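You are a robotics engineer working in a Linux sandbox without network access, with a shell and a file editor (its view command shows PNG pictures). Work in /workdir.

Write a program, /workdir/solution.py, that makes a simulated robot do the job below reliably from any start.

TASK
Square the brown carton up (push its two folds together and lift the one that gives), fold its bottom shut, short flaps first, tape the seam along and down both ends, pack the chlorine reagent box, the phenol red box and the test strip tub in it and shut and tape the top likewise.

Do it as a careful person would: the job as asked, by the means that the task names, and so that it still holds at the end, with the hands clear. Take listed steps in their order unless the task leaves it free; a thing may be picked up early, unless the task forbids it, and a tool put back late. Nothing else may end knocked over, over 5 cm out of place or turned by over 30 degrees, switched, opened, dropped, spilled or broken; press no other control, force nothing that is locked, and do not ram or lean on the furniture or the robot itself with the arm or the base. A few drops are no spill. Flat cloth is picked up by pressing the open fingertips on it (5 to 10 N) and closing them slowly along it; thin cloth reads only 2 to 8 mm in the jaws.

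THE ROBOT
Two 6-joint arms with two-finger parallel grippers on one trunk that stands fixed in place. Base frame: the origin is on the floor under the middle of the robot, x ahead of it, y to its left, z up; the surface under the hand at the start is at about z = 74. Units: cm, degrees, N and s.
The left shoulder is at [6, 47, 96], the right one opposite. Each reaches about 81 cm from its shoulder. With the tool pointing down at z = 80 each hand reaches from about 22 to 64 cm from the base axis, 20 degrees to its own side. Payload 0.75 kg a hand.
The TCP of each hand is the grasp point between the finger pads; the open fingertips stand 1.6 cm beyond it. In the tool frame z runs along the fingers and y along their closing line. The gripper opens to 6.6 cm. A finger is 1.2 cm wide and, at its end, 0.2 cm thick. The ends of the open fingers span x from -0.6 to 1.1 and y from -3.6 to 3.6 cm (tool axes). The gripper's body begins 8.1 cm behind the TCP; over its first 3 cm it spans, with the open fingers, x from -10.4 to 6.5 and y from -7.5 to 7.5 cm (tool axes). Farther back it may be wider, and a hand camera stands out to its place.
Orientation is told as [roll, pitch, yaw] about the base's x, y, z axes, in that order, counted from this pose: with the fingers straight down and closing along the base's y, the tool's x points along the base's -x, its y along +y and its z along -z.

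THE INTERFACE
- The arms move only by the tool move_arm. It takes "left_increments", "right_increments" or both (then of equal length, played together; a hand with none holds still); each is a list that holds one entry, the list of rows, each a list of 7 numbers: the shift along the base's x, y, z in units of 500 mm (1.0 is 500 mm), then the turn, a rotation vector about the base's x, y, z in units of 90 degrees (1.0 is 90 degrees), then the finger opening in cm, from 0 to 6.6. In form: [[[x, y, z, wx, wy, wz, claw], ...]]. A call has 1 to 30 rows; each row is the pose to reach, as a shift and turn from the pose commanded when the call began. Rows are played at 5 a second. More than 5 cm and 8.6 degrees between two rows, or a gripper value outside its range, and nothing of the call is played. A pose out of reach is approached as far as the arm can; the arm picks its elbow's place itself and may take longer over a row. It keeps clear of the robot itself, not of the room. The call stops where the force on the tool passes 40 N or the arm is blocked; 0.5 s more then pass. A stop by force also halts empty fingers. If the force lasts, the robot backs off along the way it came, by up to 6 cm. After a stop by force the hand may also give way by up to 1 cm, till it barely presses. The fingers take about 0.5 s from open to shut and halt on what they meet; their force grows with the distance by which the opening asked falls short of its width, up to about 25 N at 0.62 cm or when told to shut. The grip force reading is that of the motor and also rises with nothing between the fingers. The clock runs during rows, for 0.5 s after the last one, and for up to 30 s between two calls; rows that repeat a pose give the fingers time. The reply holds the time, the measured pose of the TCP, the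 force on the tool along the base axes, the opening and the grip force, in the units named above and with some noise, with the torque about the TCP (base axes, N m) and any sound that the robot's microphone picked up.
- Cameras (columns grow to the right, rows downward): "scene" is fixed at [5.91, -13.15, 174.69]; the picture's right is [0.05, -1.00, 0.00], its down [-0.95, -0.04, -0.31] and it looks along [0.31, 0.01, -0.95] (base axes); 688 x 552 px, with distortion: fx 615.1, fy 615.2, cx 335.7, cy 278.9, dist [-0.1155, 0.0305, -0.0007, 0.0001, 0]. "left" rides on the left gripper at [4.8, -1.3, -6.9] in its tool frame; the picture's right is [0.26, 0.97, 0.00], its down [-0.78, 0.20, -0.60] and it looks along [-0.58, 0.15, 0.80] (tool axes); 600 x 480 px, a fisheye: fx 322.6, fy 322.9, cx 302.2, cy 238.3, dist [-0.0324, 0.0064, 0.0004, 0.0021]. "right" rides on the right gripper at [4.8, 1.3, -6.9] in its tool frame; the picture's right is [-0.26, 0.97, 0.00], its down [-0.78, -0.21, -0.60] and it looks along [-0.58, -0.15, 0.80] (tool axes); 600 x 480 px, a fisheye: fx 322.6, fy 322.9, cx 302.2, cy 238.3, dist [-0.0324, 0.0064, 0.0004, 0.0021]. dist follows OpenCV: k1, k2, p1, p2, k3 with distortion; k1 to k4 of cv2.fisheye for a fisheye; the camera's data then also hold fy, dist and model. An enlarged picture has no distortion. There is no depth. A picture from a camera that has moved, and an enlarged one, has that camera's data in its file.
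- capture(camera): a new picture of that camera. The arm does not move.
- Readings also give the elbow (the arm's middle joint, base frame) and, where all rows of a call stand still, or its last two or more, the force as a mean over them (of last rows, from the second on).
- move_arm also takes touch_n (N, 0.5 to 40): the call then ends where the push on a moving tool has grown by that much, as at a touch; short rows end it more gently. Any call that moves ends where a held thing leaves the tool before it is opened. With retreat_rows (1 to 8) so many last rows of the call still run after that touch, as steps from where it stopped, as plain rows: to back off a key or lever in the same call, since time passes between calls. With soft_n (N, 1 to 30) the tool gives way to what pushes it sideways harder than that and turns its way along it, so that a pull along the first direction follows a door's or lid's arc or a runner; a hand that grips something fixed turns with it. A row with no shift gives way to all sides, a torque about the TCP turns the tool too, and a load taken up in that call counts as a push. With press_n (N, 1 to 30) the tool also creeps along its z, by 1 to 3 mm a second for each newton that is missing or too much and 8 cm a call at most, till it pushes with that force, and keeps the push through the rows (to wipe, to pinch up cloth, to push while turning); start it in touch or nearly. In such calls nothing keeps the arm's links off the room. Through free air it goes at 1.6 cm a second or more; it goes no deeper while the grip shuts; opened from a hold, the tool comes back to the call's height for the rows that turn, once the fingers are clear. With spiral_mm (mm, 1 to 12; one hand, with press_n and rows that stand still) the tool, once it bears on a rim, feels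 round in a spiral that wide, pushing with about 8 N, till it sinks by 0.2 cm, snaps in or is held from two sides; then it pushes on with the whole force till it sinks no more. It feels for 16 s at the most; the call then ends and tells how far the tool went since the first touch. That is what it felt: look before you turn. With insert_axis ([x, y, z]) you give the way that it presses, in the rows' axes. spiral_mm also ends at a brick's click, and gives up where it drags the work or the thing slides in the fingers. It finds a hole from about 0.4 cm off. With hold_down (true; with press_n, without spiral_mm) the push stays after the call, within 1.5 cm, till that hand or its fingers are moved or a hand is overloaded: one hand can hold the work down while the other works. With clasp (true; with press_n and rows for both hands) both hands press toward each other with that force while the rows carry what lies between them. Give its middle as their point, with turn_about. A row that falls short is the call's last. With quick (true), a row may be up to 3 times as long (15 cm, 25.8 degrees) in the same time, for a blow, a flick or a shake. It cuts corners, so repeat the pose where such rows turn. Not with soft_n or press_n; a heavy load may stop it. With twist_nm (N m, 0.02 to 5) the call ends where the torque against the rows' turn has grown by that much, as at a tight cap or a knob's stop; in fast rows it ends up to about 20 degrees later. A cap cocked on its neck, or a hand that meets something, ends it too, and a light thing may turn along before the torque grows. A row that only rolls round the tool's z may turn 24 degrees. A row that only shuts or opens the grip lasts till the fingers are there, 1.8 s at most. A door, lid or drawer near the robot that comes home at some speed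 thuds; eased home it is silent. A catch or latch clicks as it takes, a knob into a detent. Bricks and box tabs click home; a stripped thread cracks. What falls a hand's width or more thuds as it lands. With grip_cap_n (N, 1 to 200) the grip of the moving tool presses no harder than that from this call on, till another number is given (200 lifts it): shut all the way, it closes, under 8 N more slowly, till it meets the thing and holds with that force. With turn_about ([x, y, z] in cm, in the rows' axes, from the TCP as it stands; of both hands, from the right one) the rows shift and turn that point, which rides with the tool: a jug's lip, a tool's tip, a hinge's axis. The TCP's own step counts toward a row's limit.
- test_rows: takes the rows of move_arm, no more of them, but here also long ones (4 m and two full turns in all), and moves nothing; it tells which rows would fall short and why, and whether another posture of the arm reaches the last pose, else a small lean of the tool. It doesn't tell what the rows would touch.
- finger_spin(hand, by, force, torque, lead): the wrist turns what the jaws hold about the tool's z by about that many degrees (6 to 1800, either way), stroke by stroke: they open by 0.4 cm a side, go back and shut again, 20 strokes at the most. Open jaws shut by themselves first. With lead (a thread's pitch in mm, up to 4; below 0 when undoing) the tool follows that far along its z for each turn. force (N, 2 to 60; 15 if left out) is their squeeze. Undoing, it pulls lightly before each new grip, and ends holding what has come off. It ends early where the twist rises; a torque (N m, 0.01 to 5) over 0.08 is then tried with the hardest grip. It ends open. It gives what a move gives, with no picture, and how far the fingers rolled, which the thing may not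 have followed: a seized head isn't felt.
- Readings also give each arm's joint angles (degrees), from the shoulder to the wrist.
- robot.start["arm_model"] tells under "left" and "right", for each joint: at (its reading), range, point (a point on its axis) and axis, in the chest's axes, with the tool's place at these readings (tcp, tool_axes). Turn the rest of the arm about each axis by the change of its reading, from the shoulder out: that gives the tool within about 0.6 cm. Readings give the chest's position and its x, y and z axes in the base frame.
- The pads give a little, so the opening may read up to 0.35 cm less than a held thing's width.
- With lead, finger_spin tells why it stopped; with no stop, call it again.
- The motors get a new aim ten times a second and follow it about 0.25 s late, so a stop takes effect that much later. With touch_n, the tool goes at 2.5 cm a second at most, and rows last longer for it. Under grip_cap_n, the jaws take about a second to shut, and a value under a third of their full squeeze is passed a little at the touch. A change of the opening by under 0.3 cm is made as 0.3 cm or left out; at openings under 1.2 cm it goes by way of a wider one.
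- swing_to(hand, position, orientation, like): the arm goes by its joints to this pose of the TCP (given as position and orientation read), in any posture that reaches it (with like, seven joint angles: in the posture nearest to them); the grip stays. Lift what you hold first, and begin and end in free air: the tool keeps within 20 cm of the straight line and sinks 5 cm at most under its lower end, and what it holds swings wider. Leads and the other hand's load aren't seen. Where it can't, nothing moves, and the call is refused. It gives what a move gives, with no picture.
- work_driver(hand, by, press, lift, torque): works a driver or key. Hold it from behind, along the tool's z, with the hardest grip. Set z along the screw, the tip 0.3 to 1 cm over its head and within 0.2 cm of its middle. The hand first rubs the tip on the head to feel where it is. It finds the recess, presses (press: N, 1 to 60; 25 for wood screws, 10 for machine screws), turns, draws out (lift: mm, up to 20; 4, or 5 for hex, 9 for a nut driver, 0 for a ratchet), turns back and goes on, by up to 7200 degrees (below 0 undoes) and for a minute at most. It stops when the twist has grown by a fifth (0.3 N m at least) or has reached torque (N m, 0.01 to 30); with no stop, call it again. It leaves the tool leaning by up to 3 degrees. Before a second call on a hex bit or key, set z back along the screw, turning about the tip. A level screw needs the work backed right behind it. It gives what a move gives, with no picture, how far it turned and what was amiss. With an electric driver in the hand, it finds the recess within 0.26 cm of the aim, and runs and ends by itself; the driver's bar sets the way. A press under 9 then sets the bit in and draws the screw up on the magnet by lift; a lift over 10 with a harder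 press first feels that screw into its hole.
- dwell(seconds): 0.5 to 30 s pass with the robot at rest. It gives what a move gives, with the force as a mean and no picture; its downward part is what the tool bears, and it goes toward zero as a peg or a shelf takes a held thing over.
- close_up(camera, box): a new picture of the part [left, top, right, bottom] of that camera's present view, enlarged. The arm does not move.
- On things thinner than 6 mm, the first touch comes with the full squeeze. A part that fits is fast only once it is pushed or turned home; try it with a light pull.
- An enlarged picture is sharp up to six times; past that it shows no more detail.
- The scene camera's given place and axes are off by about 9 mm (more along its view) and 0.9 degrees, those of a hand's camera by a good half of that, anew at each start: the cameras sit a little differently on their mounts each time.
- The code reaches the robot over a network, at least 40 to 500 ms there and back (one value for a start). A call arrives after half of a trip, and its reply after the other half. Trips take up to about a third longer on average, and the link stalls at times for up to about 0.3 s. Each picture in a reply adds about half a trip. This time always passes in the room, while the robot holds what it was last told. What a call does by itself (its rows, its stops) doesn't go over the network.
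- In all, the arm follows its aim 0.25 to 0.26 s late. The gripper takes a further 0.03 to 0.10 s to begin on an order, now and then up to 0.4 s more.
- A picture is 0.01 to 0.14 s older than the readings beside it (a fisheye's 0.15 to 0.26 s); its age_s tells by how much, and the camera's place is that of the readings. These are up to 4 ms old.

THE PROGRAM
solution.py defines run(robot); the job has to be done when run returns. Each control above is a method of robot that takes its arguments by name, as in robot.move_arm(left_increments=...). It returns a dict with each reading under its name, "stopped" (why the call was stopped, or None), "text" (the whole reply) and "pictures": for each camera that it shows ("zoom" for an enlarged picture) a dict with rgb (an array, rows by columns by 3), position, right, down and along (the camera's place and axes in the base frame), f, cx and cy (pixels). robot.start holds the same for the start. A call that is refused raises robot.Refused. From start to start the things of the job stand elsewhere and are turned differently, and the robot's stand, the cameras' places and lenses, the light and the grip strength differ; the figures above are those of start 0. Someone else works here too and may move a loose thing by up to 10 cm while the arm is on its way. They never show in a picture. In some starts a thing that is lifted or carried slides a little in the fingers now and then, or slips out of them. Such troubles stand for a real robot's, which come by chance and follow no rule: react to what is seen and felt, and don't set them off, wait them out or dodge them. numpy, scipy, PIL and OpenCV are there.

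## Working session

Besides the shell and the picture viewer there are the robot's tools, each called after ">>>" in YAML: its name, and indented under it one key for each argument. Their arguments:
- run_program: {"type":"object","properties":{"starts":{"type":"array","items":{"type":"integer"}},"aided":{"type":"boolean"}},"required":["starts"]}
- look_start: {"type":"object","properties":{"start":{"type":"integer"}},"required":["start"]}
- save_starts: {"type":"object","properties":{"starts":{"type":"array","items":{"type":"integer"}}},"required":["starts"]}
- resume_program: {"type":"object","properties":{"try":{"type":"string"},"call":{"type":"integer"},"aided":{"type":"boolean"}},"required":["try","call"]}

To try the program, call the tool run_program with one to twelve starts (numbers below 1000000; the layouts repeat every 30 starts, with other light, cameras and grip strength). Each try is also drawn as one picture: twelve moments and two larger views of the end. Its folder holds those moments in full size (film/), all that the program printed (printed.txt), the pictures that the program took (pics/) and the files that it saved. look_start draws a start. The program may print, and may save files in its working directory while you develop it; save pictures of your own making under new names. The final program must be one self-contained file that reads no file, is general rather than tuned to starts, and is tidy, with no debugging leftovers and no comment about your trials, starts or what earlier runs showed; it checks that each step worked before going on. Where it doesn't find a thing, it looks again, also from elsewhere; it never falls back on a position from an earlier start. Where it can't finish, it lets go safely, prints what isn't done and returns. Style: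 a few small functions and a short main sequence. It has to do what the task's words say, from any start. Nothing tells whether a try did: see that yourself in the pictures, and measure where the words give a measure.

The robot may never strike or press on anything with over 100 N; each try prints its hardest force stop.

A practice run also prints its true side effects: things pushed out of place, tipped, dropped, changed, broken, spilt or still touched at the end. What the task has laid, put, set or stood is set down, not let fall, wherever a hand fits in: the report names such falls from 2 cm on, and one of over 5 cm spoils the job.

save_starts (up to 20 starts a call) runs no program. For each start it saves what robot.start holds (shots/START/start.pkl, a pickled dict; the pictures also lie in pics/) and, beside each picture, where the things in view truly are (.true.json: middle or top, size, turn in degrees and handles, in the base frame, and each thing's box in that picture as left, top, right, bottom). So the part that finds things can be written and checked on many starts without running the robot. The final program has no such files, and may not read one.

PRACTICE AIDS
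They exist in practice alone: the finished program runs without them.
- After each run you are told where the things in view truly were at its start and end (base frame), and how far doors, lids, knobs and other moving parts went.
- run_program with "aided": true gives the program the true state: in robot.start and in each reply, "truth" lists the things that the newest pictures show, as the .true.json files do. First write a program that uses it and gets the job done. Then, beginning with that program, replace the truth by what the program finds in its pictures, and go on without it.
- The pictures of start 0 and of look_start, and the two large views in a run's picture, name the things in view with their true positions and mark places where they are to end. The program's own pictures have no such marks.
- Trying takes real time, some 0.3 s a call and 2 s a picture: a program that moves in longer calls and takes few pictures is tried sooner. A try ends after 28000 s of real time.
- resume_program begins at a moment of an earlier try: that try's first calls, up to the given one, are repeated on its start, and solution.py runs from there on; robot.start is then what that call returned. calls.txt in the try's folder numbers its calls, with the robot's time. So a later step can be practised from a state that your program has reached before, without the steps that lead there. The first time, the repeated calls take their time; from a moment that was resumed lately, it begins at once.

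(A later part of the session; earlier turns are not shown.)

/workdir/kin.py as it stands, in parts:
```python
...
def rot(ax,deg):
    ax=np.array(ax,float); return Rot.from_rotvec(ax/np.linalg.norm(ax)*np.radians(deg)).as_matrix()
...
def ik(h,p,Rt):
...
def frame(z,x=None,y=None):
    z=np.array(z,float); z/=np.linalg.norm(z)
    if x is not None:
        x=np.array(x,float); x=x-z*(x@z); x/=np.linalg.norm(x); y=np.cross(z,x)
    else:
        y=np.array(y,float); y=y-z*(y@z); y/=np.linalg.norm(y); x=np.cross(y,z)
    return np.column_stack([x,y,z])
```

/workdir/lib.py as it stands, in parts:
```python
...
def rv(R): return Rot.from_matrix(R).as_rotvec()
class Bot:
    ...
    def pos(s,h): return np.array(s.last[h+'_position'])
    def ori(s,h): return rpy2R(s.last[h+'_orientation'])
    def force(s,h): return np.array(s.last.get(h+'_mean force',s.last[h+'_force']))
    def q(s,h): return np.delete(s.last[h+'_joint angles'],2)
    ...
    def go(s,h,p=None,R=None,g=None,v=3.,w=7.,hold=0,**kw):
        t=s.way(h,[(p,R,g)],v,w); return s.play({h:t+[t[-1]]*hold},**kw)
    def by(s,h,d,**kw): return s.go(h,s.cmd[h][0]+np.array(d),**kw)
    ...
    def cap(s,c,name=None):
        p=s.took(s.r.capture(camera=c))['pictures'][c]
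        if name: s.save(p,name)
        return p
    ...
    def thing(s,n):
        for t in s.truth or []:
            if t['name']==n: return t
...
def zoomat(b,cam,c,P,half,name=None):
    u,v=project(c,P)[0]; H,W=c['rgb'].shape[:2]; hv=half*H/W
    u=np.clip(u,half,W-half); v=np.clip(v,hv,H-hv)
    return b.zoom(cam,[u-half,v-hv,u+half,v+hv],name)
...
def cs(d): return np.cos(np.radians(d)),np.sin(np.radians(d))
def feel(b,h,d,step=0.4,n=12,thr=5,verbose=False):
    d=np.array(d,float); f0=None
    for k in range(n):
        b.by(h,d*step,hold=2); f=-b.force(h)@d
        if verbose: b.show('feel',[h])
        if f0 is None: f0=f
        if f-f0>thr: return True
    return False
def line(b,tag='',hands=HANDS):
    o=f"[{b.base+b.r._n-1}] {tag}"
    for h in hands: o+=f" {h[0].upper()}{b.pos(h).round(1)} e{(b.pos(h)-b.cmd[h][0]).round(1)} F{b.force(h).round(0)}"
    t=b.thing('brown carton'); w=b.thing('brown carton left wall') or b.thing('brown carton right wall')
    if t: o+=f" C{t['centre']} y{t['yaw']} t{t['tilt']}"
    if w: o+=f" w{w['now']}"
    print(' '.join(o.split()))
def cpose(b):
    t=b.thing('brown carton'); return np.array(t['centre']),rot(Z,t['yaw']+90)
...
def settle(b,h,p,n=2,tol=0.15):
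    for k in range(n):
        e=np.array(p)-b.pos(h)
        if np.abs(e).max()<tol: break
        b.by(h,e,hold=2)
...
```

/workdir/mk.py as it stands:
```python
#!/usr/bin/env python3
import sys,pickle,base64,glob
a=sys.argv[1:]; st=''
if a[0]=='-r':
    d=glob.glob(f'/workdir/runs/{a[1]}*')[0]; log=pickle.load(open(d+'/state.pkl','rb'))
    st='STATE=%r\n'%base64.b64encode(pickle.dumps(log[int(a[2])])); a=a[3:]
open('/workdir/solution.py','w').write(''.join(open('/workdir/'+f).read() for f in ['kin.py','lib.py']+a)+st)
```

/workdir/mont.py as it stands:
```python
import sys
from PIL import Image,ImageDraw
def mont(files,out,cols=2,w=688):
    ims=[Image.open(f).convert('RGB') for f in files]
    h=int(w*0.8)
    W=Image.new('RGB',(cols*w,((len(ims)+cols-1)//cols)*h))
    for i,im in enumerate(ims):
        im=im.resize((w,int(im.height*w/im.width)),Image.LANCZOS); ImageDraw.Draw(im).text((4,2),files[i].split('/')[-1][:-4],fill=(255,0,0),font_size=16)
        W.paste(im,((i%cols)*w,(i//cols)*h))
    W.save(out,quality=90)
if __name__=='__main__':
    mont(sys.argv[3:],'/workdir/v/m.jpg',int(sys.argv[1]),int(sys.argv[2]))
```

View /workdir/v/m.jpg

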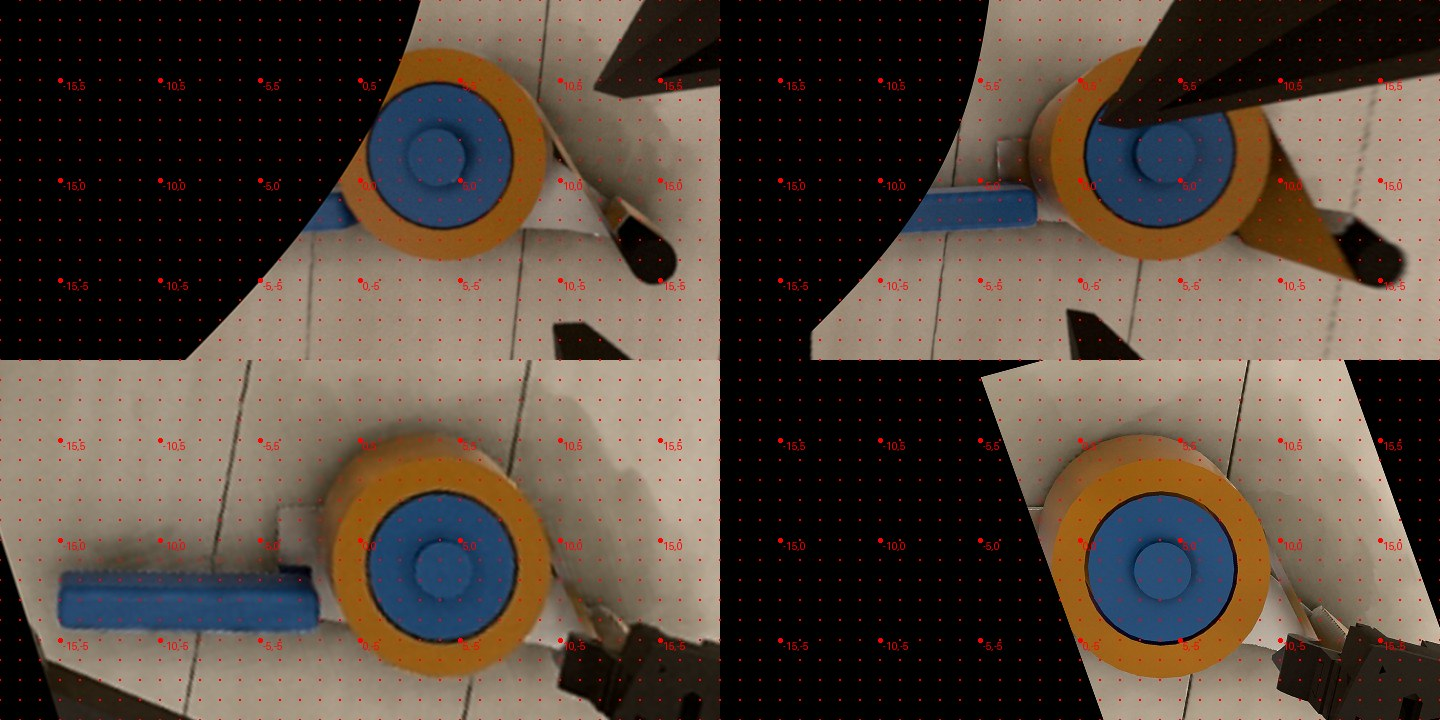

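```bash
cd /workdir; cat >> lib.py <<'E'
ROLLER=np.array([14.1,-4.1,0])
def gunR(move,a,down=-Z):
    """gun axes for taping along move; a: lean of the handle ahead, from upright"""
    move=np.array(move,float); c,s=cs(a); x=c*down-s*move; y=-c*move-s*down
    return np.column_stack([x,y,np.cross(x,y)])
def gunpose(b,P,Rg):
    return np.array(P)+Rg@(b.mem['grip']-ROLLER),Rg@b.mem['Rgt']
def gline(b,tag=''):
    g=b.thing('blue tape gun'); o=''
    if g:
        Rg=b.ori('right')@b.mem['Rgt'].T; p=b.pos('right')
        o=f"c{(Rg.T@(np.array(g['centre'])-p)+b.mem['grip']).round(1)}"
        if 'handles' in g: o+=f" h{(Rg.T@(np.array(g['handles'][0])-p)+b.mem['grip']).round(1)}"
        o+=f" roller{(p+Rg@(ROLLER-b.mem['grip'])).round(1)}"
    h='right'
    print(' '.join(f"[{b.base+b.r._n-1}] {tag} e{(b.pos(h)-b.cmd[h][0]).round(1)} er{np.degrees(rv(b.ori(h)@b.cmd[h][1].T)).round(0)} F{b.force(h).round(0)} w{b.last['right_grip_width']} {o}".split()))
def takegun(b,gx=-5):
    g=b.thing('blue tape gun'); Rg=rot(Z,g['yaw']); G=np.array(g['centre'])
    b.mem['grip']=np.array([gx,-1.7,-0.9]); b.mem['Rgt']=D; P=G+Rg@b.mem['grip']; b.mem['gunhome']=(P,Rg@D)
    b.go('right',P+Z*12,Rg@D,6.6); b.go('right',P+Z*3,hold=1); b.go('right',P,v=1,hold=2); settle(b,'right',P,1)
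    b.cap('right','g0'); gline(b,'at')
    b.go('right',g=0,hold=3); gline(b,'shut')
    b.by('right',Z*15,v=1.5,hold=2); gline(b,'up')
E
python3 - <<'E'
exec(open('/workdir/dev.py').read())
class B: mem={'grip':np.array([-5,-1.7,-0.9]),'Rgt':D}
for mv in [-X,(-X+Y)/2**.5,Y]:
  for a in [-30,0,30,60]:
    p,R=gunpose(B,[38,-15,76.4],gunR(mv,a)); print(mv,a,p,[q.round(0) for q in ik('right',p,R)])
E
```

```text
[-1. -0. -0.] -30 [ 49.63 -14.1   91.74] [array([ 17.,  44.,  93., 102.,  79.,  72.]), array([  17.,   44.,   93.,  -78.,  -79., -108.])]
[-1. -0. -0.] 0 [ 40.4 -14.1  95.5] [array([ 21.,  28., 117., 107.,  78.,  34.]), array([  21.,   28.,  117.,  -73.,  -78., -146.])]
[-1. -0. -0.] 30 [ 30.53 -14.1   94.14] [array([ 28.,  21., 137., 116.,  80., -10.]), array([ 28.,  21., 137., -64., -80., 170.])]
[-1. -0. -0.] 60 [ 22.66 -14.1   88.03] [array([ 38.,  33., 148., 128.,  90., -60.]), array([ 38.,  33., 148., -52., -90., 120.])]
[-0.71  0.71  0.  ] -30 [ 46.86 -22.59  91.74] [array([ 21.,  27., 134., 155.,  73.,  38.]), array([  21.,   27.,  134.,  -25.,  -73., -142.])]
[-0.71  0.71  0.  ] 0 [ 40.33 -16.06  95.5 ] [array([ 40.,  17., 140., 174.,  67.,   2.]), array([  40.,   17.,  140.,   -6.,  -67., -178.])]
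[-0.71  0.71  0.  ] 30 [33.35 -9.08 94.14] [array([  61.,   21.,  138., -163.,   69.,  -36.]), array([ 61.,  21., 138.,  17., -69., 144.])]
[-0.71  0.71  0.  ] 60 [27.79 -3.52 88.03] [array([  75.,   36.,  129., -149.,   77.,  -68.]), array([ 75.,  36., 129.,  31., -77., 112.])]
[0. 1. 0.] -30 [ 38.9  -26.63  91.74] [array([  58.,   24.,  144., -122.,   83.,   19.]), array([  58.,   24.,  144.,   58.,  -83., -161.])]
[0. 1. 0.] 0 [ 38.9 -17.4  95.5] [array([  66.,   23.,  127., -111.,   78.,  -28.]), array([ 66.,  23., 127.,  69., -78., 152.])]
[0. 1. 0.] 30 [38.9  -7.53 94.14] [array([  72.,   35.,  105., -104.,   78.,  -69.]), array([ 72.,  35., 105.,  76., -78., 111.])]
[0. 1. 0.] 60 [38.9   0.34 88.03] [array([  75.,   54.,   81., -101.,   79., -105.]), array([ 75.,  54.,  81.,  79., -79.,  75.])]
```

```bash
cd /workdir; cat > e12.py <<'E'
def run(robot):
    b=Bot(robot)
    b.cap('scene'); C,Rz=cpose(b)
    print([t for t in b.truth if 'gun' in t['name']])
    takegun(b)
    b.cap('scene','g1'); gline(b,'seen')
    b.go('left',[36,2,80],D,6.6); b.go('left',[36,2,76.8]); feel(b,'left',-Z,0.3,thr=7); line(b,'hold',['left'])
    b.go('right',[35,-45,103])
    p,R=gunpose(b,[43,-20,83],gunR(-X,20)); b.go('right',p+[0,-5,0],R,v=2,w=5); b.go('right',p,R,hold=2); gline(b)
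    b.cap('scene','g2'); b.cap('right','g3'); b.cap('left','g4'); gline(b,'seen')
E
./mk.py e12.py
```

```text
(no output)
```

>>> run_program:
  starts: [12]
  aided: true

```text
start 12: the program crashed; ended at 0 s after 1 calls; force stops 0; side effects: none; picture: runs/018_start12/film.png
truly, at the start (base frame, cm): brown carton middle [36.0, -4.1, 74.2], turned -78.0 degrees; chlorine reagent box middle [42.6, 20.5, 75.7], turned -34.0 degrees; brown carton inside top [31.6, -5.0, 81.8], turned -78.0 degrees; phenol red box middle [31.6, 26.9, 75.5], turned 141.0 degrees; test strip tub middle [55.7, 16.3, 76.2], turned -112.0 degrees; brown carton left bottom flap middle [26.9, -2.5, 74.8], turned to 0.0 degrees (shut 90.0, open 0.0); brown carton left top flap middle [43.5, 1.1, 74.8], turned to 0.0 degrees (shut 90.0, open 0.0); brown carton front bottom flap middle [27.3, -6.0, 74.2], turned to 0.0 degrees (shut 90.0, open 0.0); brown carton left wall middle [35.2, -0.7, 74.8], turned to 2.0 degrees (shut 90.0, open 0.0); brown carton back bottom flap middle [30.5, -20.6, 75.1], turned to 0.0 degrees (shut 90.0, open 0.0); brown carton back wall middle [39.2, -18.7, 75.1], turned to 178.0 degrees (shut 90.0, open 0.0); brown carton front top flap middle [44.7, -2.2, 74.2], turned to 0.0 degrees (shut 90.0, open 0.0); brown carton back top flap middle [47.9, -16.8, 75.1], turned to 0.0 degrees (shut 90.0, open 0.0)
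truly, at the end (base frame, cm): brown carton middle [36.0, -4.1, 74.2], turned -78.0 degrees; chlorine reagent box middle [42.6, 20.5, 75.7], turned -34.0 degrees; brown carton inside top [31.6, -5.0, 81.8], turned -78.0 degrees; phenol red box middle [31.6, 26.9, 75.5], turned 141.0 degrees; test strip tub middle [55.7, 16.3, 76.2], turned -112.0 degrees; brown carton left bottom flap middle [26.9, -2.5, 74.8], turned to 0.0 degrees (shut 90.0, open 0.0); brown carton left top flap middle [43.5, 1.1, 74.8], turned to 0.0 degrees (shut 90.0, open 0.0); brown carton front bottom flap middle [27.3, -6.0, 74.2], turned to 0.0 degrees (shut 90.0, open 0.0); brown carton left wall middle [35.2, -0.7, 74.8], turned to 2.0 degrees (shut 90.0, open 0.0); brown carton back bottom flap middle [30.5, -20.6, 75.1], turned to 0.0 degrees (shut 90.0, open 0.0); brown carton back wall middle [39.2, -18.7, 75.1], turned to 178.0 degrees (shut 90.0, open 0.0); brown carton front top flap middle [44.7, -2.2, 74.2], turned to 0.0 degrees (shut 90.0, open 0.0); brown carton back top flap middle [47.9, -16.8, 75.1], turned to 0.0 degrees (shut 90.0, open 0.0)
truly, parts that move: brown carton left bottom flap turns from 90 (shut) to 0 (open) degrees: 0 at the start, 0 to 0 on the way, 0 at the end; brown carton left top flap turns from 90 (shut) to 0 (open) degrees: 0 at the start, 0 to 0 on the way, 0 at the end; brown carton front bottom flap turns from 90 (shut) to 0 (open) degrees: 0 at the start, 0 to 0 on the way, 0 at the end; brown carton left wall turns from 90 (shut) to 0 (open) degrees: 2 at the start, 2 to 2 on the way, 2 at the end; brown carton back bottom flap turns from 90 (shut) to 0 (open) degrees: 0 at the start, 0 to 0 on the way, 0 at the end; brown carton back wall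 turns from 90 (shut) to 0 (open) degrees: 178 at the start, 178 to 178 on the way, 178 at the end; brown carton front top flap turns from 90 (shut) to 0 (open) degrees: 0 at the start, 0 to 0 on the way, 0 at the end; brown carton back top flap turns from 90 (shut) to 0 (open) degrees: 0 at the start, 0 to 0 on the way, 0 at the end
[]
Traceback (most recent call last):
  File "solution.py", line 240, in run
    takegun(b)
    ~~~~~~~^^^
  File "solution.py", line 230, in takegun
    g=b.thing('blue tape gun'); Rg=rot(Z,g['yaw']); G=np.array(g['centre'])
                                         ~^^^^^^^
TypeError: 'NoneType' object is not subscriptable
```

```bash
cd /workdir; python3 - <<'E'
s=open('e12.py').read()
s=s.replace("    print([t for t in b.truth if 'gun'","    b.go('right',[42,-55,100],D); b.cap('right')\n    print([t for t in b.truth if 'gun'")
open('e12.py','w').write(s)
E
./mk.py e12.py
```

```text
(no output)
```

>>> run_program:
  starts: [12]
  aided: true

```text
start 12: the program ran to its end; ended at 36 s after 22 calls; force stops 0; side effects: test carton left is still touched; test gun is still touched; picture: runs/019_start12/film.png
truly, at the start (base frame, cm): brown carton middle [36.0, -4.1, 74.2], turned -78.0 degrees; chlorine reagent box middle [42.6, 20.5, 75.7], turned -34.0 degrees; brown carton inside top [31.6, -5.0, 81.8], turned -78.0 degrees; phenol red box middle [31.6, 26.9, 75.5], turned 141.0 degrees; test strip tub middle [55.7, 16.3, 76.2], turned -112.0 degrees; brown carton left bottom flap middle [26.9, -2.5, 74.8], turned to 0.0 degrees (shut 90.0, open 0.0); brown carton left top flap middle [43.5, 1.1, 74.8], turned to 0.0 degrees (shut 90.0, open 0.0); brown carton front bottom flap middle [27.3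, -6.0, 74.2], turned to 0.0 degrees (shut 90.0, open 0.0); brown carton left wall middle [35.2, -0.7, 74.8], turned to 2.0 degrees (shut 90.0, open 0.0); brown carton back bottom flap middle [30.5, -20.6, 75.1], turned to 0.0 degrees (shut 90.0, open 0.0); brown carton back wall middle [39.2, -18.7, 75.1], turned to 178.0 degrees (shut 90.0, open 0.0); brown carton front top flap middle [44.7, -2.2, 74.2], turned to 0.0 degrees (shut 90.0, open 0.0); brown carton back top flap middle [47.9, -16.8, 75.1], turned to 0.0 degrees (shut 90.0, open 0.0)
truly, at the end (base frame, cm): brown carton middle [36.0, -4.2, 74.2], turned -78.0 degrees; chlorine reagent box middle [42.6, 20.5, 75.7], turned -34.0 degrees; brown carton inside top [31.7, -5.1, 81.8], turned -78.0 degrees; phenol red box middle [31.6, 26.9, 75.5], turned 141.0 degrees; test strip tub middle [55.7, 16.3, 76.2], turned -112.0 degrees; brown carton left wall middle [35.3, -0.7, 74.8], turned to 2.0 degrees (shut 90.0, open 0.0); brown carton left top flap middle [43.6, 1.1, 74.8], turned to 0.0 degrees (shut 90.0, open 0.0); blue tape gun middle [40.9, -16.8, 96.9], turned 59.0 degrees; brown carton front top flap middle [44.7, -2.3, 74.2], turned to 0.0 degrees (shut 90.0, open 0.0); brown carton left bottom flap middle [27.0, -2.5, 74.8], turned to 0.0 degrees (shut 90.0, open 0.0); brown carton front bottom flap middle [27.4, -6.0, 74.2], turned to 0.0 degrees (shut 90.0, open 0.0); brown carton back wall middle [39.2, -18.8, 75.1], turned to 178.0 degrees (shut 90.0, open 0.0); brown carton back top flap middle [47.9, -16.9, 75.1], turned to 0.0 degrees (shut 90.0, open 0.0); brown carton back bottom flap middle [30.5, -20.7, 75.1], turned to 0.0 degrees (shut 90.0, open 0.0); leaflet middle [71.4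, -14.1, 87.3], turned -91.0 degrees
truly, parts that move: brown carton left bottom flap turns from 90 (shut) to 0 (open) degrees: 0 at the start, 0 to 0 on the way, 0 at the end; brown carton left top flap turns from 90 (shut) to 0 (open) degrees: 0 at the start, 0 to 0 on the way, 0 at the end; brown carton front bottom flap turns from 90 (shut) to 0 (open) degrees: 0 at the start, 0 to 0 on the way, 0 at the end; brown carton left wall turns from 90 (shut) to 0 (open) degrees: 2 at the start, 2 to 2 on the way, 2 at the end; brown carton back bottom flap turns from 90 (shut) to 0 (open) degrees: 0 at the start, 0 to 0 on the way, 0 at the end; brown carton back wall turns from 90 (shut) to 0 (open) degrees: 178 at the start, 178 to 178 on the way, 178 at the end; brown carton front top flap turns from 90 (shut) to 0 (open) degrees: 0 at the start, 0 to 0 on the way, 0 at the end; brown carton back top flap turns from 90 (shut) to 0 (open) degrees: 0 at the start, 0 to 0 on the way, 0 at the end
[{'name': 'blue tape gun', 'centre': [39.7, -50.7, 76.9], 'size': [30.7, 12.5, 5.8], 'yaw': 2.0, 'tilt': 0, 'foot_top_z': [74.0, 79.8], 'handles': [[30.5, -52.8, 76.9]]}]
[8] at e[-0.3 0.1 0.7] er[ 1. -0. 0.] F[-1. 0. 4.] w6.59 c[ 0.2 -0.1 -0. ] h[-9.1 -1.8 0. ] roller[ 53.8 -54.2 76.9]
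[9] shut e[-0.3 0. 0.7] er[ 1. -0. -0.] F[-1. 1. 3.] w2.28 c[0.2 0.2 0. ] h[-9.2 -1.5 0.1] roller[ 53.7 -54.3 76.8]
[10] up e[-0.8 0.1 -0.4] er[2. 2. 0.] F[ 2. -1. -10.] w2.15 c[-0.2 0.4 -3.5] h[-7.5 -1.6 2.2] roller[ 53.3 -54.2 90.1]
[11] seen e[-0.8 0.1 -0.4] er[2. 2. 0.] F[ 2. -1. -10.] w2.15 c[-0.2 0.4 -3.5] h[-7.5 -1.6 2.2] roller[ 53.3 -54.2 90.1]
[16] hold L[35.9 2.1 76.7] e[-0.1 0.1 0.8] F[-4. 6. 10.] C[36.0, -4.1, 74.2] y-78.0 t0 w2.0
[19] e[-0.6 -0.2 -0.2] er[-1. 2. -1.] F[-6. -2. -1.] w2.15 c[ 0.2 -0.6 -3.5] h[-7.8 -2.3 1.3] roller[ 41.6 -20.7 82.7]
[22] seen e[-0.6 -0.2 -0.2] er[-1. 2. -1.] F[-6. -2. -1.] w2.15 c[ 0.2 -0.5 -3.5] h[-7.9 -2.3 1.2] roller[ 41.6 -20.7 82.7]
```

```bash
cd /workdir; python3 mont.py 3 600 runs/019_start12/g[0-4].png runs/019_start12/film/10*.png
```

```text
(no output)
```

View /workdir/v/m.jpg

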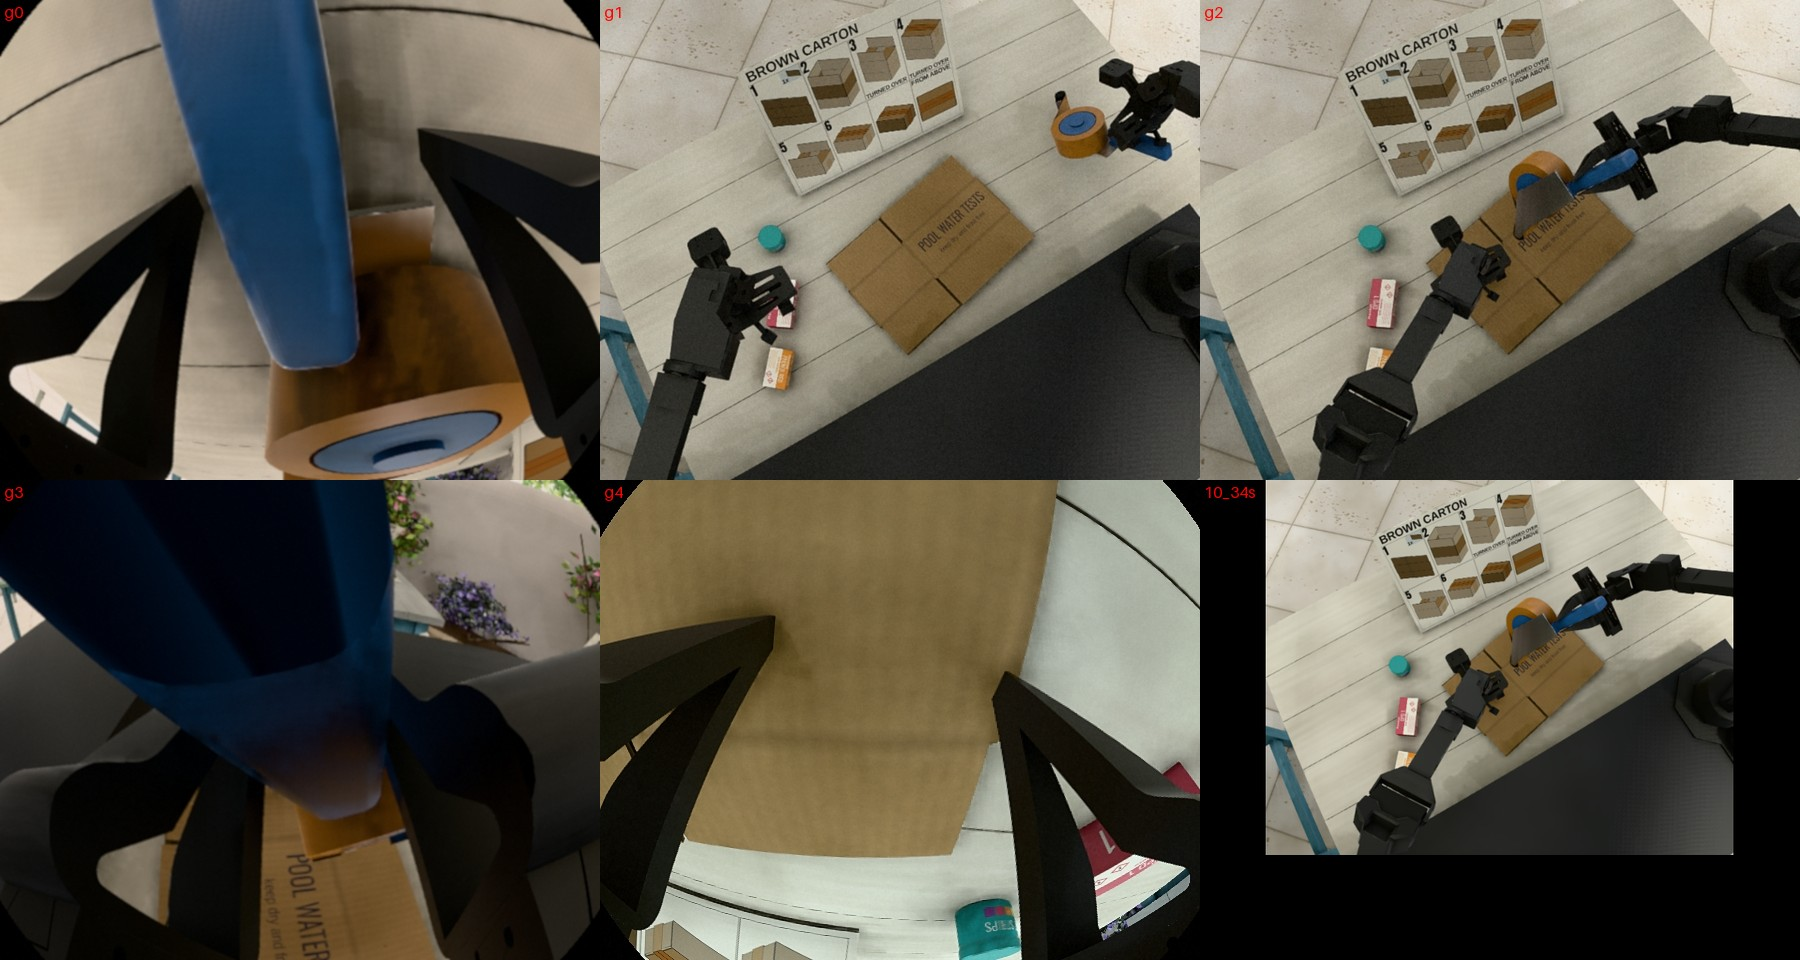

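```bash
cd /workdir; cat > e13.py <<'E'
def rel(b,tag=''):
    g=b.thing('blue tape gun')
    if not g: return print('unseen')
    R=b.ori('right'); p=b.pos('right'); c=R.T@(np.array(g['centre'])-p); h=R.T@(np.array(g['handles'][0])-p)
    print(f"[{b.base+b.r._n-1}]",tag,'c',c.round(1),'h',h.round(1),'beta',round(np.degrees(np.arctan2(c[2]-h[2],h[0]-c[0]))),'w',b.last['right_grip_width'],b.last['right_grip_force'],'F',b.force('right'),'tilt',g['tilt'])
def run(robot):
    b=Bot(robot)
    b.go('right',[42,-55,100],D); b.cap('right')
    g=b.thing('blue tape gun'); Rg=rot(Z,g['yaw']); G=np.array(g['centre'])
    P=G+Rg@[-10.5,-1.7,-0.5]
    b.go('right',P+Z*12,Rg@D,6.6); b.go('right',P+Z*3,hold=1); b.go('right',P,v=1,hold=2); settle(b,'right',P,1)
    b.go('right',g=0,hold=3); rel(b,'shut')
    for a in [15,30,45,60]:
        c,s=cs(a); b.go('right',P+Rg@[25*(1-c),0,25*s+1],v=1.5,hold=1); rel(b,a)
    b.by('right',Z*10,hold=2); rel(b,'air'); b.cap('right','g0')
    for f in [18,13,9,6]:
        b.go('right',g=0,hold=5,grip_cap_n=f); rel(b,f'cap{f}')
    b.go('right',g=0,hold=5,grip_cap_n=200); rel(b,'full')
    b.cap('right','g1'); b.cap('scene','g2')
E
./mk.py e13.py
```

```text
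(no output)
```

>>> run_program:
  starts: [12]
  aided: true

```text
start 12: the program ran to its end; ended at 34 s after 20 calls; force stops 0; side effects: test gun is still touched; picture: runs/020_start12/film.png
truly, at the start (base frame, cm): brown carton middle [36.0, -4.1, 74.2], turned -78.0 degrees; chlorine reagent box middle [42.6, 20.5, 75.7], turned -34.0 degrees; brown carton inside top [31.6, -5.0, 81.8], turned -78.0 degrees; phenol red box middle [31.6, 26.9, 75.5], turned 141.0 degrees; test strip tub middle [55.7, 16.3, 76.2], turned -112.0 degrees; brown carton left bottom flap middle [26.9, -2.5, 74.8], turned to 0.0 degrees (shut 90.0, open 0.0); brown carton left top flap middle [43.5, 1.1, 74.8], turned to 0.0 degrees (shut 90.0, open 0.0); brown carton front bottom flap middle [27.3, -6.0, 74.2], turned to 0.0 degrees (shut 90.0, open 0.0); brown carton left wall middle [35.2, -0.7, 74.8], turned to 2.0 degrees (shut 90.0, open 0.0); brown carton back bottom flap middle [30.5, -20.6, 75.1], turned to 0.0 degrees (shut 90.0, open 0.0); brown carton back wall middle [39.2, -18.7, 75.1], turned to 178.0 degrees (shut 90.0, open 0.0); brown carton front top flap middle [44.7, -2.2, 74.2], turned to 0.0 degrees (shut 90.0, open 0.0); brown carton back top flap middle [47.9, -16.8, 75.1], turned to 0.0 degrees (shut 90.0, open 0.0)
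truly, at the end (base frame, cm): brown carton middle [36.0, -4.1, 74.2], turned -78.0 degrees; chlorine reagent box middle [42.6, 20.5, 75.7], turned -34.0 degrees; brown carton inside top [31.6, -5.0, 81.8], turned -78.0 degrees; phenol red box middle [31.6, 26.9, 75.5], turned 141.0 degrees; test strip tub middle [55.7, 16.3, 76.2], turned -112.0 degrees; blue tape gun middle [42.3, -50.7, 96.9], turned -157.0 degrees; brown carton left top flap middle [43.5, 1.1, 74.8], turned to 0.0 degrees (shut 90.0, open 0.0); brown carton left wall middle [35.2, -0.7, 74.8], turned to 2.0 degrees (shut 90.0, open 0.0); brown carton left bottom flap middle [26.9, -2.5, 74.8], turned to 0.0 degrees (shut 90.0, open 0.0); brown carton front top flap middle [44.7, -2.2, 74.2], turned to 0.0 degrees (shut 90.0, open 0.0); brown carton front bottom flap middle [27.3, -6.0, 74.2], turned to 0.0 degrees (shut 90.0, open 0.0)
truly, parts that move: brown carton left bottom flap turns from 90 (shut) to 0 (open) degrees: 0 at the start, 0 to 0 on the way, 0 at the end; brown carton left top flap turns from 90 (shut) to 0 (open) degrees: 0 at the start, 0 to 0 on the way, 0 at the end; brown carton front bottom flap turns from 90 (shut) to 0 (open) degrees: 0 at the start, 0 to 0 on the way, 0 at the end; brown carton left wall turns from 90 (shut) to 0 (open) degrees: 2 at the start, 2 to 2 on the way, 2 at the end; brown carton back bottom flap turns from 90 (shut) to 0 (open) degrees: 0 at the start, 0 to 0 on the way, 0 at the end; brown carton back wall turns from 90 (shut) to 0 (open) degrees: 178 at the start, 178 to 178 on the way, 178 at the end; brown carton front top flap turns from 90 (shut) to 0 (open) degrees: 0 at the start, 0 to 0 on the way, 0 at the end; brown carton back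 top flap turns from 90 (shut) to 0 (open) degrees: 0 at the start, 0 to 0 on the way, 0 at the end
[7] shut c [-10.6   1.9  -0.5] h [-1.3  0.2 -0.6] beta 0 w 2.26 29.8 F [0.17 0.01 3.75] tilt 0
[8] 15 c [-10.3   2.6   2.8] h [-1.5  0.3 -0.1] beta 18 w 2.19 30.1 F [  1.7   0.4 -10.2] tilt 19
[9] 30 c [-9.6  2.4  5.3] h [-1.7  0.1  0.4] beta 32 w 2.17 30.1 F [ 1.7 -1.1 -9.6] tilt 32
[10] 45 c [-7.8  1.9  8.2] h [-1.8  0.   1.1] beta 50 w 2.17 30.2 F [-6.7  0.9 -4.8] tilt 49
[11] 60 c [-5.4  1.6 10.3] h [-1.7  0.   1.7] beta 67 w 2.17 30.0 F [-8.4  0.3 -5.9] tilt 67
[12] air c [-3.   1.5 11.5] h [-1.6 -0.   2.2] beta 81 w 2.17 29.8 F [-2.46  0.32 -8.27] tilt 82
[14] cap18 c [-2.9  1.4 11.5] h [-1.5 -0.1  2.2] beta 82 w 2.19 18.5 F [-2.45  0.17 -8.27] tilt 82
[15] cap13 c [-1.5  1.3 11.9] h [-1.3 -0.1  2.4] beta 89 w 2.19 11.9 F [ 1.97 -0.49 -4.22] tilt 90
[16] cap9 c [-1.5  1.4 11.8] h [-1.3 -0.   2.5] beta 89 w 2.19 9.2 F [ 2.7  -0.51 -3.63] tilt 90
[17] cap6 c [-0.9  1.3 11.9] h [-1.3 -0.   2.5] beta 93 w 2.19 5.7 F [ 3.72 -0.32 -3.07] tilt 93
[18] full c [-0.9  1.3 11.9] h [-1.3 -0.   2.6] beta 93 w 2.17 29.3 F [-3.08  0.64 -7.96] tilt 93
```

```bash
cd /workdir; cat > e14.py <<'E'
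def run(robot):
    b=Bot(robot)
    b.mem['grip']=np.array([-11.9,-1.7,-1.3]); b.mem['Rgt']=frame(X,y=Y)
    b.cap('scene')
    RL=rot(Z,90)@D
    b.go('left',[36,1,84],RL,6.6); b.go('left',[36,1,76.8]); feel(b,'left',-Z,0.3,thr=8); line(b,'hold',['left'])
    for a in [0,30,60,30]:
        b.go('right',*gunpose(b,[41,-15,86],gunR(-Y,a)),hold=2); gline(b,f'a{a}')
    P=np.array([41,-15,78.5])
    b.go('right',*gunpose(b,P,gunR(-Y,30)),hold=2); gline(b)
    for k in range(7):
        b.by('right',-Z*0.5,hold=2); gline(b,'down')
    b.cap('right','g0'); b.cap('scene','g1')
    for k in range(6):
        b.by('right',-Y*2,v=1,hold=2); gline(b,'roll')
    b.cap('right','g2'); b.cap('scene','g3'); b.cap('left','g4')
    print([t for t in b.truth if 'carton' not in t['name']])
E
./mk.py -r 020 18 e14.py
```

```text
(no output)
```

>>> resume_program:
  try: "020_start12"
  call: 18
  aided: true

```text
start 12: the program ran to its end; ended at 76 s after 30 calls; force stops 0; side effects: test carton left top is still touched; test gun is still touched; picture: runs/021_start12/film.png
truly, at the start (base frame, cm): brown carton middle [36.0, -4.1, 74.2], turned -78.0 degrees; chlorine reagent box middle [42.6, 20.5, 75.7], turned -34.0 degrees; brown carton inside top [31.6, -5.0, 81.8], turned -78.0 degrees; phenol red box middle [31.6, 26.9, 75.5], turned 141.0 degrees; test strip tub middle [55.7, 16.3, 76.2], turned -112.0 degrees; brown carton left bottom flap middle [26.9, -2.5, 74.8], turned to 0.0 degrees (shut 90.0, open 0.0); brown carton left top flap middle [43.5, 1.1, 74.8], turned to 0.0 degrees (shut 90.0, open 0.0); brown carton front bottom flap middle [27.3, -6.0, 74.2], turned to 0.0 degrees (shut 90.0, open 0.0); brown carton left wall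 middle [35.2, -0.7, 74.8], turned to 2.0 degrees (shut 90.0, open 0.0); brown carton back bottom flap middle [30.5, -20.6, 75.1], turned to 0.0 degrees (shut 90.0, open 0.0); brown carton back wall middle [39.2, -18.7, 75.1], turned to 178.0 degrees (shut 90.0, open 0.0); brown carton front top flap middle [44.7, -2.2, 74.2], turned to 0.0 degrees (shut 90.0, open 0.0); brown carton back top flap middle [47.9, -16.8, 75.1], turned to 0.0 degrees (shut 90.0, open 0.0)
truly, at the end (base frame, cm): chlorine reagent box middle [42.6, 20.5, 75.7], turned -34.0 degrees; brown carton inside top [31.8, -5.3, 81.8], turned -78.0 degrees; phenol red box middle [31.6, 26.9, 75.5], turned 141.0 degrees; test strip tub middle [55.7, 16.3, 76.2], turned -112.0 degrees; brown carton left wall middle [35.5, -0.9, 74.8], turned to 2.0 degrees (shut 90.0, open 0.0); brown carton left top flap middle [43.8, 0.9, 74.8], turned to 0.3 degrees (shut 90.0, open 0.0); brown carton front top flap middle [44.9, -2.5, 74.2], turned to 0.0 degrees (shut 90.0, open 0.0); brown carton left bottom flap middle [27.1, -2.7, 74.8], turned to 0.0 degrees (shut 90.0, open 0.0); brown carton front bottom flap middle [27.5, -6.2, 74.2], turned to 0.0 degrees (shut 90.0, open 0.0); blue tape gun middle [40.4, -28.9, 90.8], turned 94.0 degrees; brown carton back wall middle [39.3, -19.0, 75.1], turned to 178.0 degrees (shut 90.0, open 0.0); brown carton back top flap middle [48.0, -17.2, 75.1], turned to 0.0 degrees (shut 90.0, open 0.0); brown carton back bottom flap middle [30.6, -20.9, 75.1], turned to 0.0 degrees (shut 90.0, open 0.0); brown carton right wall middle [40.1, -22.5, 74.4], turned to 2.0 degrees (shut 90.0, open 0.0); brown carton right bottom flap middle [31.8, -24.2, 74.4], turned to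 -0.0 degrees (shut 90.0, open 0.0); leaflet middle [71.4, -14.1, 87.3], turned -91.0 degrees
truly, parts that move: brown carton left bottom flap turns from 90 (shut) to 0 (open) degrees: 0 at the start, 0 to 0 on the way, 0 at the end; brown carton left top flap turns from 90 (shut) to 0 (open) degrees: 0 at the start, 0 to 0.3 on the way, 0.3 at the end; brown carton front bottom flap turns from 90 (shut) to 0 (open) degrees: 0 at the start, 0 to 0 on the way, 0 at the end; brown carton left wall turns from 90 (shut) to 0 (open) degrees: 2 at the start, 2 to 2 on the way, 2 at the end; brown carton back bottom flap turns from 90 (shut) to 0 (open) degrees: 0 at the start, 0 to 0 on the way, 0 at the end; brown carton back wall turns from 90 (shut) to 0 (open) degrees: 178 at the start, 178 to 178 on the way, 178 at the end; brown carton front top flap turns from 90 (shut) to 0 (open) degrees: 0 at the start, 0 to 0 on the way, 0 at the end; brown carton back top flap turns from 90 (shut) to 0 (open) degrees: 0 at the start, 0 to 0 on the way, 0 at the end
.1 -0.2 -0.3] er[ 0. 1. -0.] F[-7. -2. -8.] w2.17 c[ 0.4 -0.9 -0.2] h[-9. -2. 0.1] roller[ 40.7 -15.2 85.8]
[30] e[-0.2 -0.3 0.2] er[ 0. 0. -0.] F[-0. -0. -1.] w2.17 c[ 0.4 -0.8 -0.4] h[-9. -2. -0.1] roller[ 40.7 -15.3 78.7]
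[31] down e[-0.2 -0.3 0.3] er[ 0. 0. -0.] F[ 0. -0. -0.] w2.17 c[ 0.4 -0.8 -0.4] h[-9. -2. -0.1] roller[ 40.8 -15.3 78.3]
[32] down e[-0.2 -0.2 0.3] er[ 0. 0. -0.] F[ 1. -0. 1.] w2.17 c[ 0.4 -0.8 -0.4] h[-9. -2. -0.1] roller[ 40.8 -15.1 77.9]
[33] down e[-0.1 -0.1 0.7] er[ 1. -0. -0.] F[ 1. -0. 6.] w2.17 c[ 0.4 -0.8 -0.5] h[-9. -2. -0.1] roller[ 41. -14.7 77.9]
[34] down e[-0. -0.1 1.1] er[ 1. -0. -1.] F[ 1. -1. 8.] w2.17 c[ 0.4 -0.7 -0.5] h[-9. -1.9 -0.1] roller[ 41.3 -14.5 77.8]
[35] down e[0.1 0. 1.3] er[ 2. -1. -1.] F[ 0. -1. 10.] w2.17 c[ 0.4 -0.5 -0.6] h[-9. -1.9 -0.1] roller[ 41.5 -14.3 77.6]
[36] down e[0.1 0.1 1.5] er[ 2. -1. -1.] F[ 1. -1. 12.] w2.17 c[ 0.2 -0.3 -0.6] h[-9. -1.9 -0.1] roller[ 41.6 -14.1 77.4]
[37] down e[ 0. -0.1 1.1] er[ 2. -0. -1.] F[ 1. -1. 7.] w2.28 c[-0. 0.6 -0.7] h[-9.1 -1.7 -0.2] roller[ 41.3 -14.4 76.4]
[40] roll e[0.1 0.5 0.9] er[ 2. -0. -1.] F[6. 3. 6.] w2.28 c[ 0. 0.7 -0.7] h[-9.1 -1.8 -0.2] roller[ 41.3 -15.6 76.3]
[41] roll e[0. 0.5 0.8] er[ 2. -0. -1.] F[6. 3. 6.] w2.3 c[ 0. 0.8 -0.7] h[-9.1 -1.8 -0.2] roller[ 41.3 -17.6 76.3]
[42] roll e[0.1 0.5 0.8] er[ 2. -0. -1.] F[6. 2. 5.] w2.3 c[ 0. 0.8 -0.7] h[-9.1 -1.7 -0.2] roller[ 41.3 -19.6 76.3]
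[43] roll e[0.1 0.5 0.8] er[ 2. -0. -1.] F[7. 2. 5.] w2.3 c[ 0. 0.8 -0.8] h[-9.1 -1.7 -0.3] roller[ 41.3 -21.5 76.3]
[44] roll e[0.2 0.5 0.7] er[ 2. -0. -1.] F[7. 1. 5.] w2.3 c[-0. 0.9 -0.8] h[-9.1 -1.7 -0.2] roller[ 41.4 -23.5 76.2]
[45] roll e[0.1 0.5 0.7] er[ 2. -0. -1.] F[6. 2. 5.] w2.3 c[-0. 0.9 -0.9] h[-9.1 -1.6 -0.3] roller[ 41.3 -25.5 76.2]
[{'name': 'chlorine reagent box', 'centre': [42.6, 20.5, 75.7], 'size': [9.5, 4.8, 3.4], 'yaw': -34.0, 'tilt': 0, 'foot_top_z': [74.0, 77.4]}, {'name': 'phenol red box', 'centre': [31.6, 26.9, 75.5], 'size': [7.5, 4.4, 3.0], 'yaw': 141.0, 'tilt': 0, 'foot_top_z': [74.0, 77.0]}, {'name': 'test strip tub', 'centre': [55.7, 16.3, 76.2], 'size': [5.0, 5.0, 4.5], 'yaw': -112.0, 'tilt': 0, 'foot_top_z': [74.0, 78.5]}, {'name': 'blue tape gun', 'centre': [40.4, -28.9, 90.8], 'size': [30.7, 12.5, 5.8], 'yaw': 94.0, 'tilt': 90, 'foot_top_z': [74.8, 106.7], 'handles': [[40.9, -36.0, 97.1]]}, {'name': 'leaflet', 'centre': [71.4, -14.1, 87.3], 'size': [42.0, 19.3, 26.5], 'yaw': -91.0, 'tilt': 0, 'foot_top_z': [74.0, 100.5]}]
```

```bash
cd /workdir; python3 mont.py 3 600 runs/021_start12/g[0-4].png; head -7 runs/021_start12/printed.txt
```

```text
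[25] hold L[36.1 0.9 76.6] e[ 0.1 -0.1 1. ] F[-0. 0. 13.] C[36.1, -4.3, 74.2] y-78.0 t0 w2.0
[26] a0 e[ 0.1 0.2 -0.2] er[0. 1. 0.] F[ -9. -8. -11.] w2.17 c[ 0.1 -0.6 0.2] h[-9.3 -1.9 0.3] roller[ 40.9 -14.7 85.8]
[27] a30 e[ 0.4 -0.2 -0.9] er[-1. 2. -1.] F[11. 3. -1.] w2.17 c[ 0.4 -0.8 -0.2] h[-9.1 -2.1 0.1] roller[ 40.7 -15.6 84.9]
[28] a60 e[-0.2 -0.3 0.2] er[-0. 1. -1.] F[-0. 0. -1.] w2.17 c[ 0.6 -0.6 -1. ] h[-8.8 -1.9 -0.4] roller[ 40.9 -15.5 86. ]
[29] a30 e[-0.1 -0.2 -0.3] er[ 0. 1. -0.] F[-7. -2. -8.] w2.17 c[ 0.4 -0.9 -0.2] h[-9. -2. 0.1] roller[ 40.7 -15.2 85.8]
[30] e[-0.2 -0.3 0.2] er[ 0. 0. -0.] F[-0. -0. -1.] w2.17 c[ 0.4 -0.8 -0.4] h[-9. -2. -0.1] roller[ 40.7 -15.3 78.7]
[31] down e[-0.2 -0.3 0.3] er[ 0. 0. -0.] F[ 0. -0. -0.] w2.17 c[ 0.4 -0.8 -0.4] h[-9. -2. -0.1] roller[ 40.8 -15.3 78.3]
```

View /workdir/v/m.jpg

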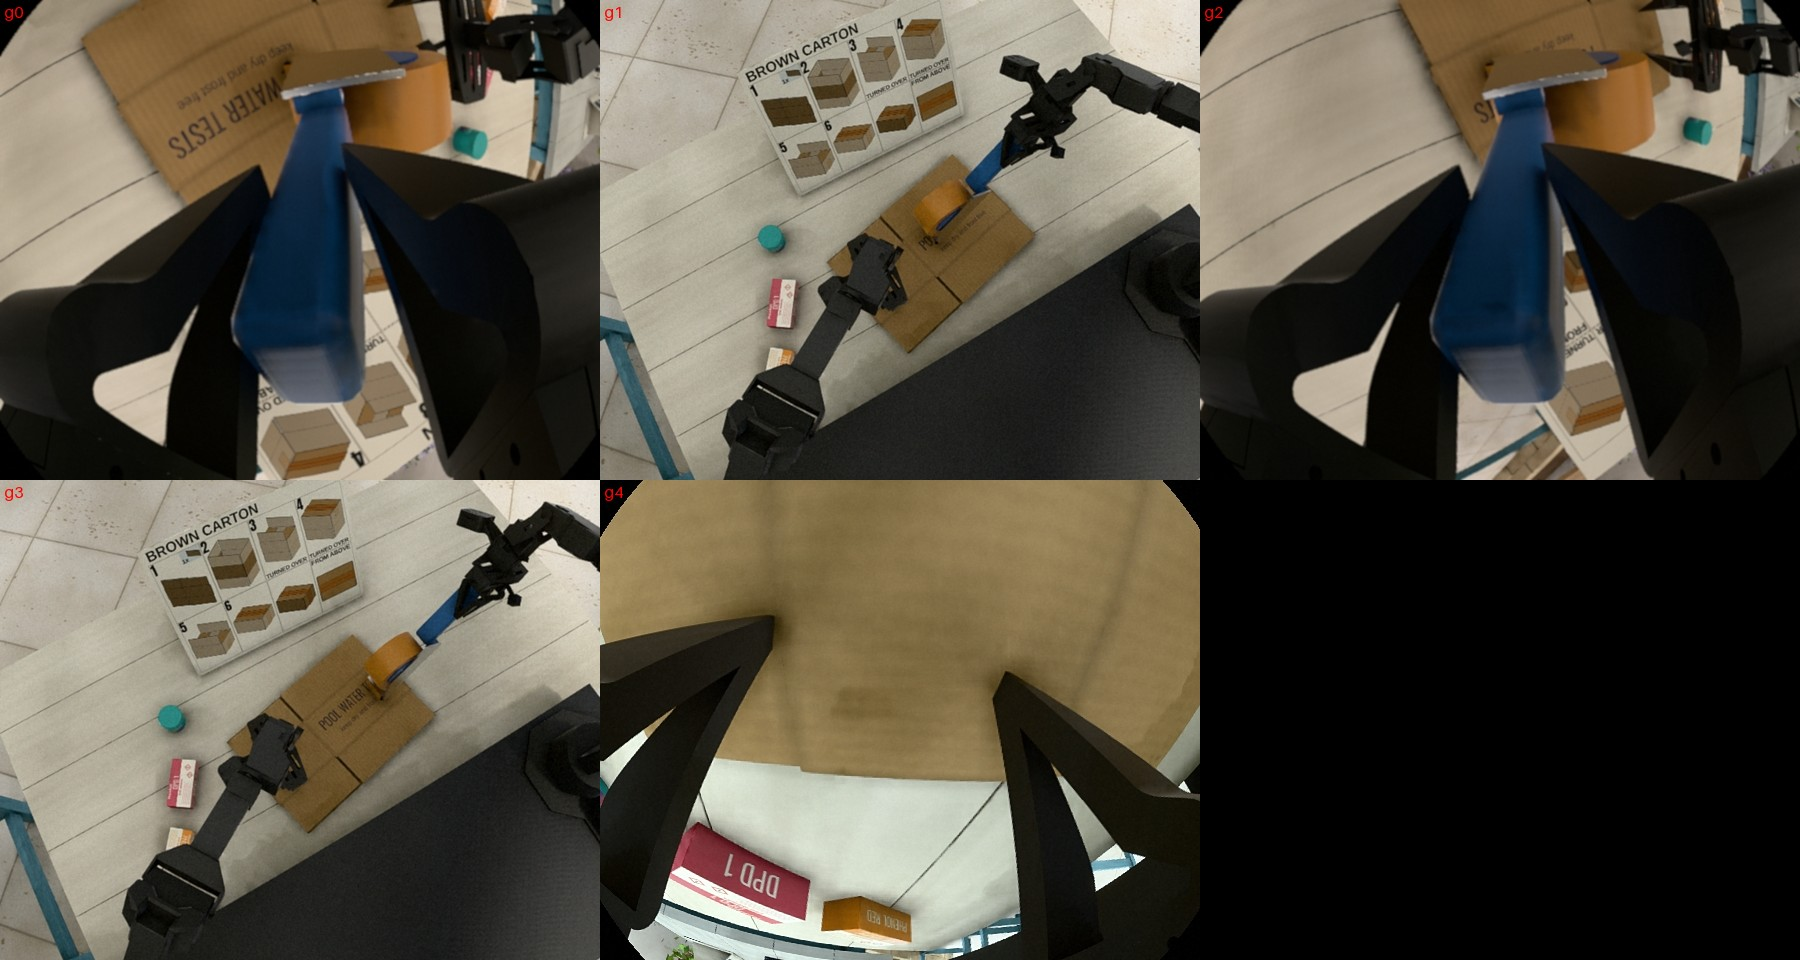

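```bash
cd /workdir; cat > e15.py <<'E'
def look(b,P,name):
    c=b.cap('left'); zoomat(b,'left',c,P,75,name)
def run(robot):
    b=Bot(robot)
    b.by('left',Z*8)
    RL=frame([0.75,-0.35,-0.6],x=[0.5,-0.3,0.8])
    RL=rot(Z,-55)@rot(Y,-15)@D
    b.go('left',[30,-6,83],RL,0)
    look(b,[41,-25,76],'g0')
    b.by('right',Z*4,hold=1); gline(b,'up'); look(b,[41,-25,78],'g1')
    P=np.array([41,-20,78.5])
    b.go('right',*gunpose(b,P+Z*2,gunR(-Y,0)),hold=2); gline(b)
    b.go('right',*gunpose(b,P,gunR(-Y,0)),hold=2); gline(b)
    for k in range(6):
        b.by('right',-Z*0.5,hold=2); gline(b,'down')
    look(b,[41,-20,77],'g2')
    b.by('right',-Y*5,v=1,hold=2); gline(b,'roll'); look(b,[41,-23,77],'g3')
    b.by('right',Z*4,hold=1); gline(b,'up'); look(b,[41,-23,78],'g4')
    b.cap('scene','g5')
E
./mk.py -r 021 45 e15.py
```

```text
(no output)
```

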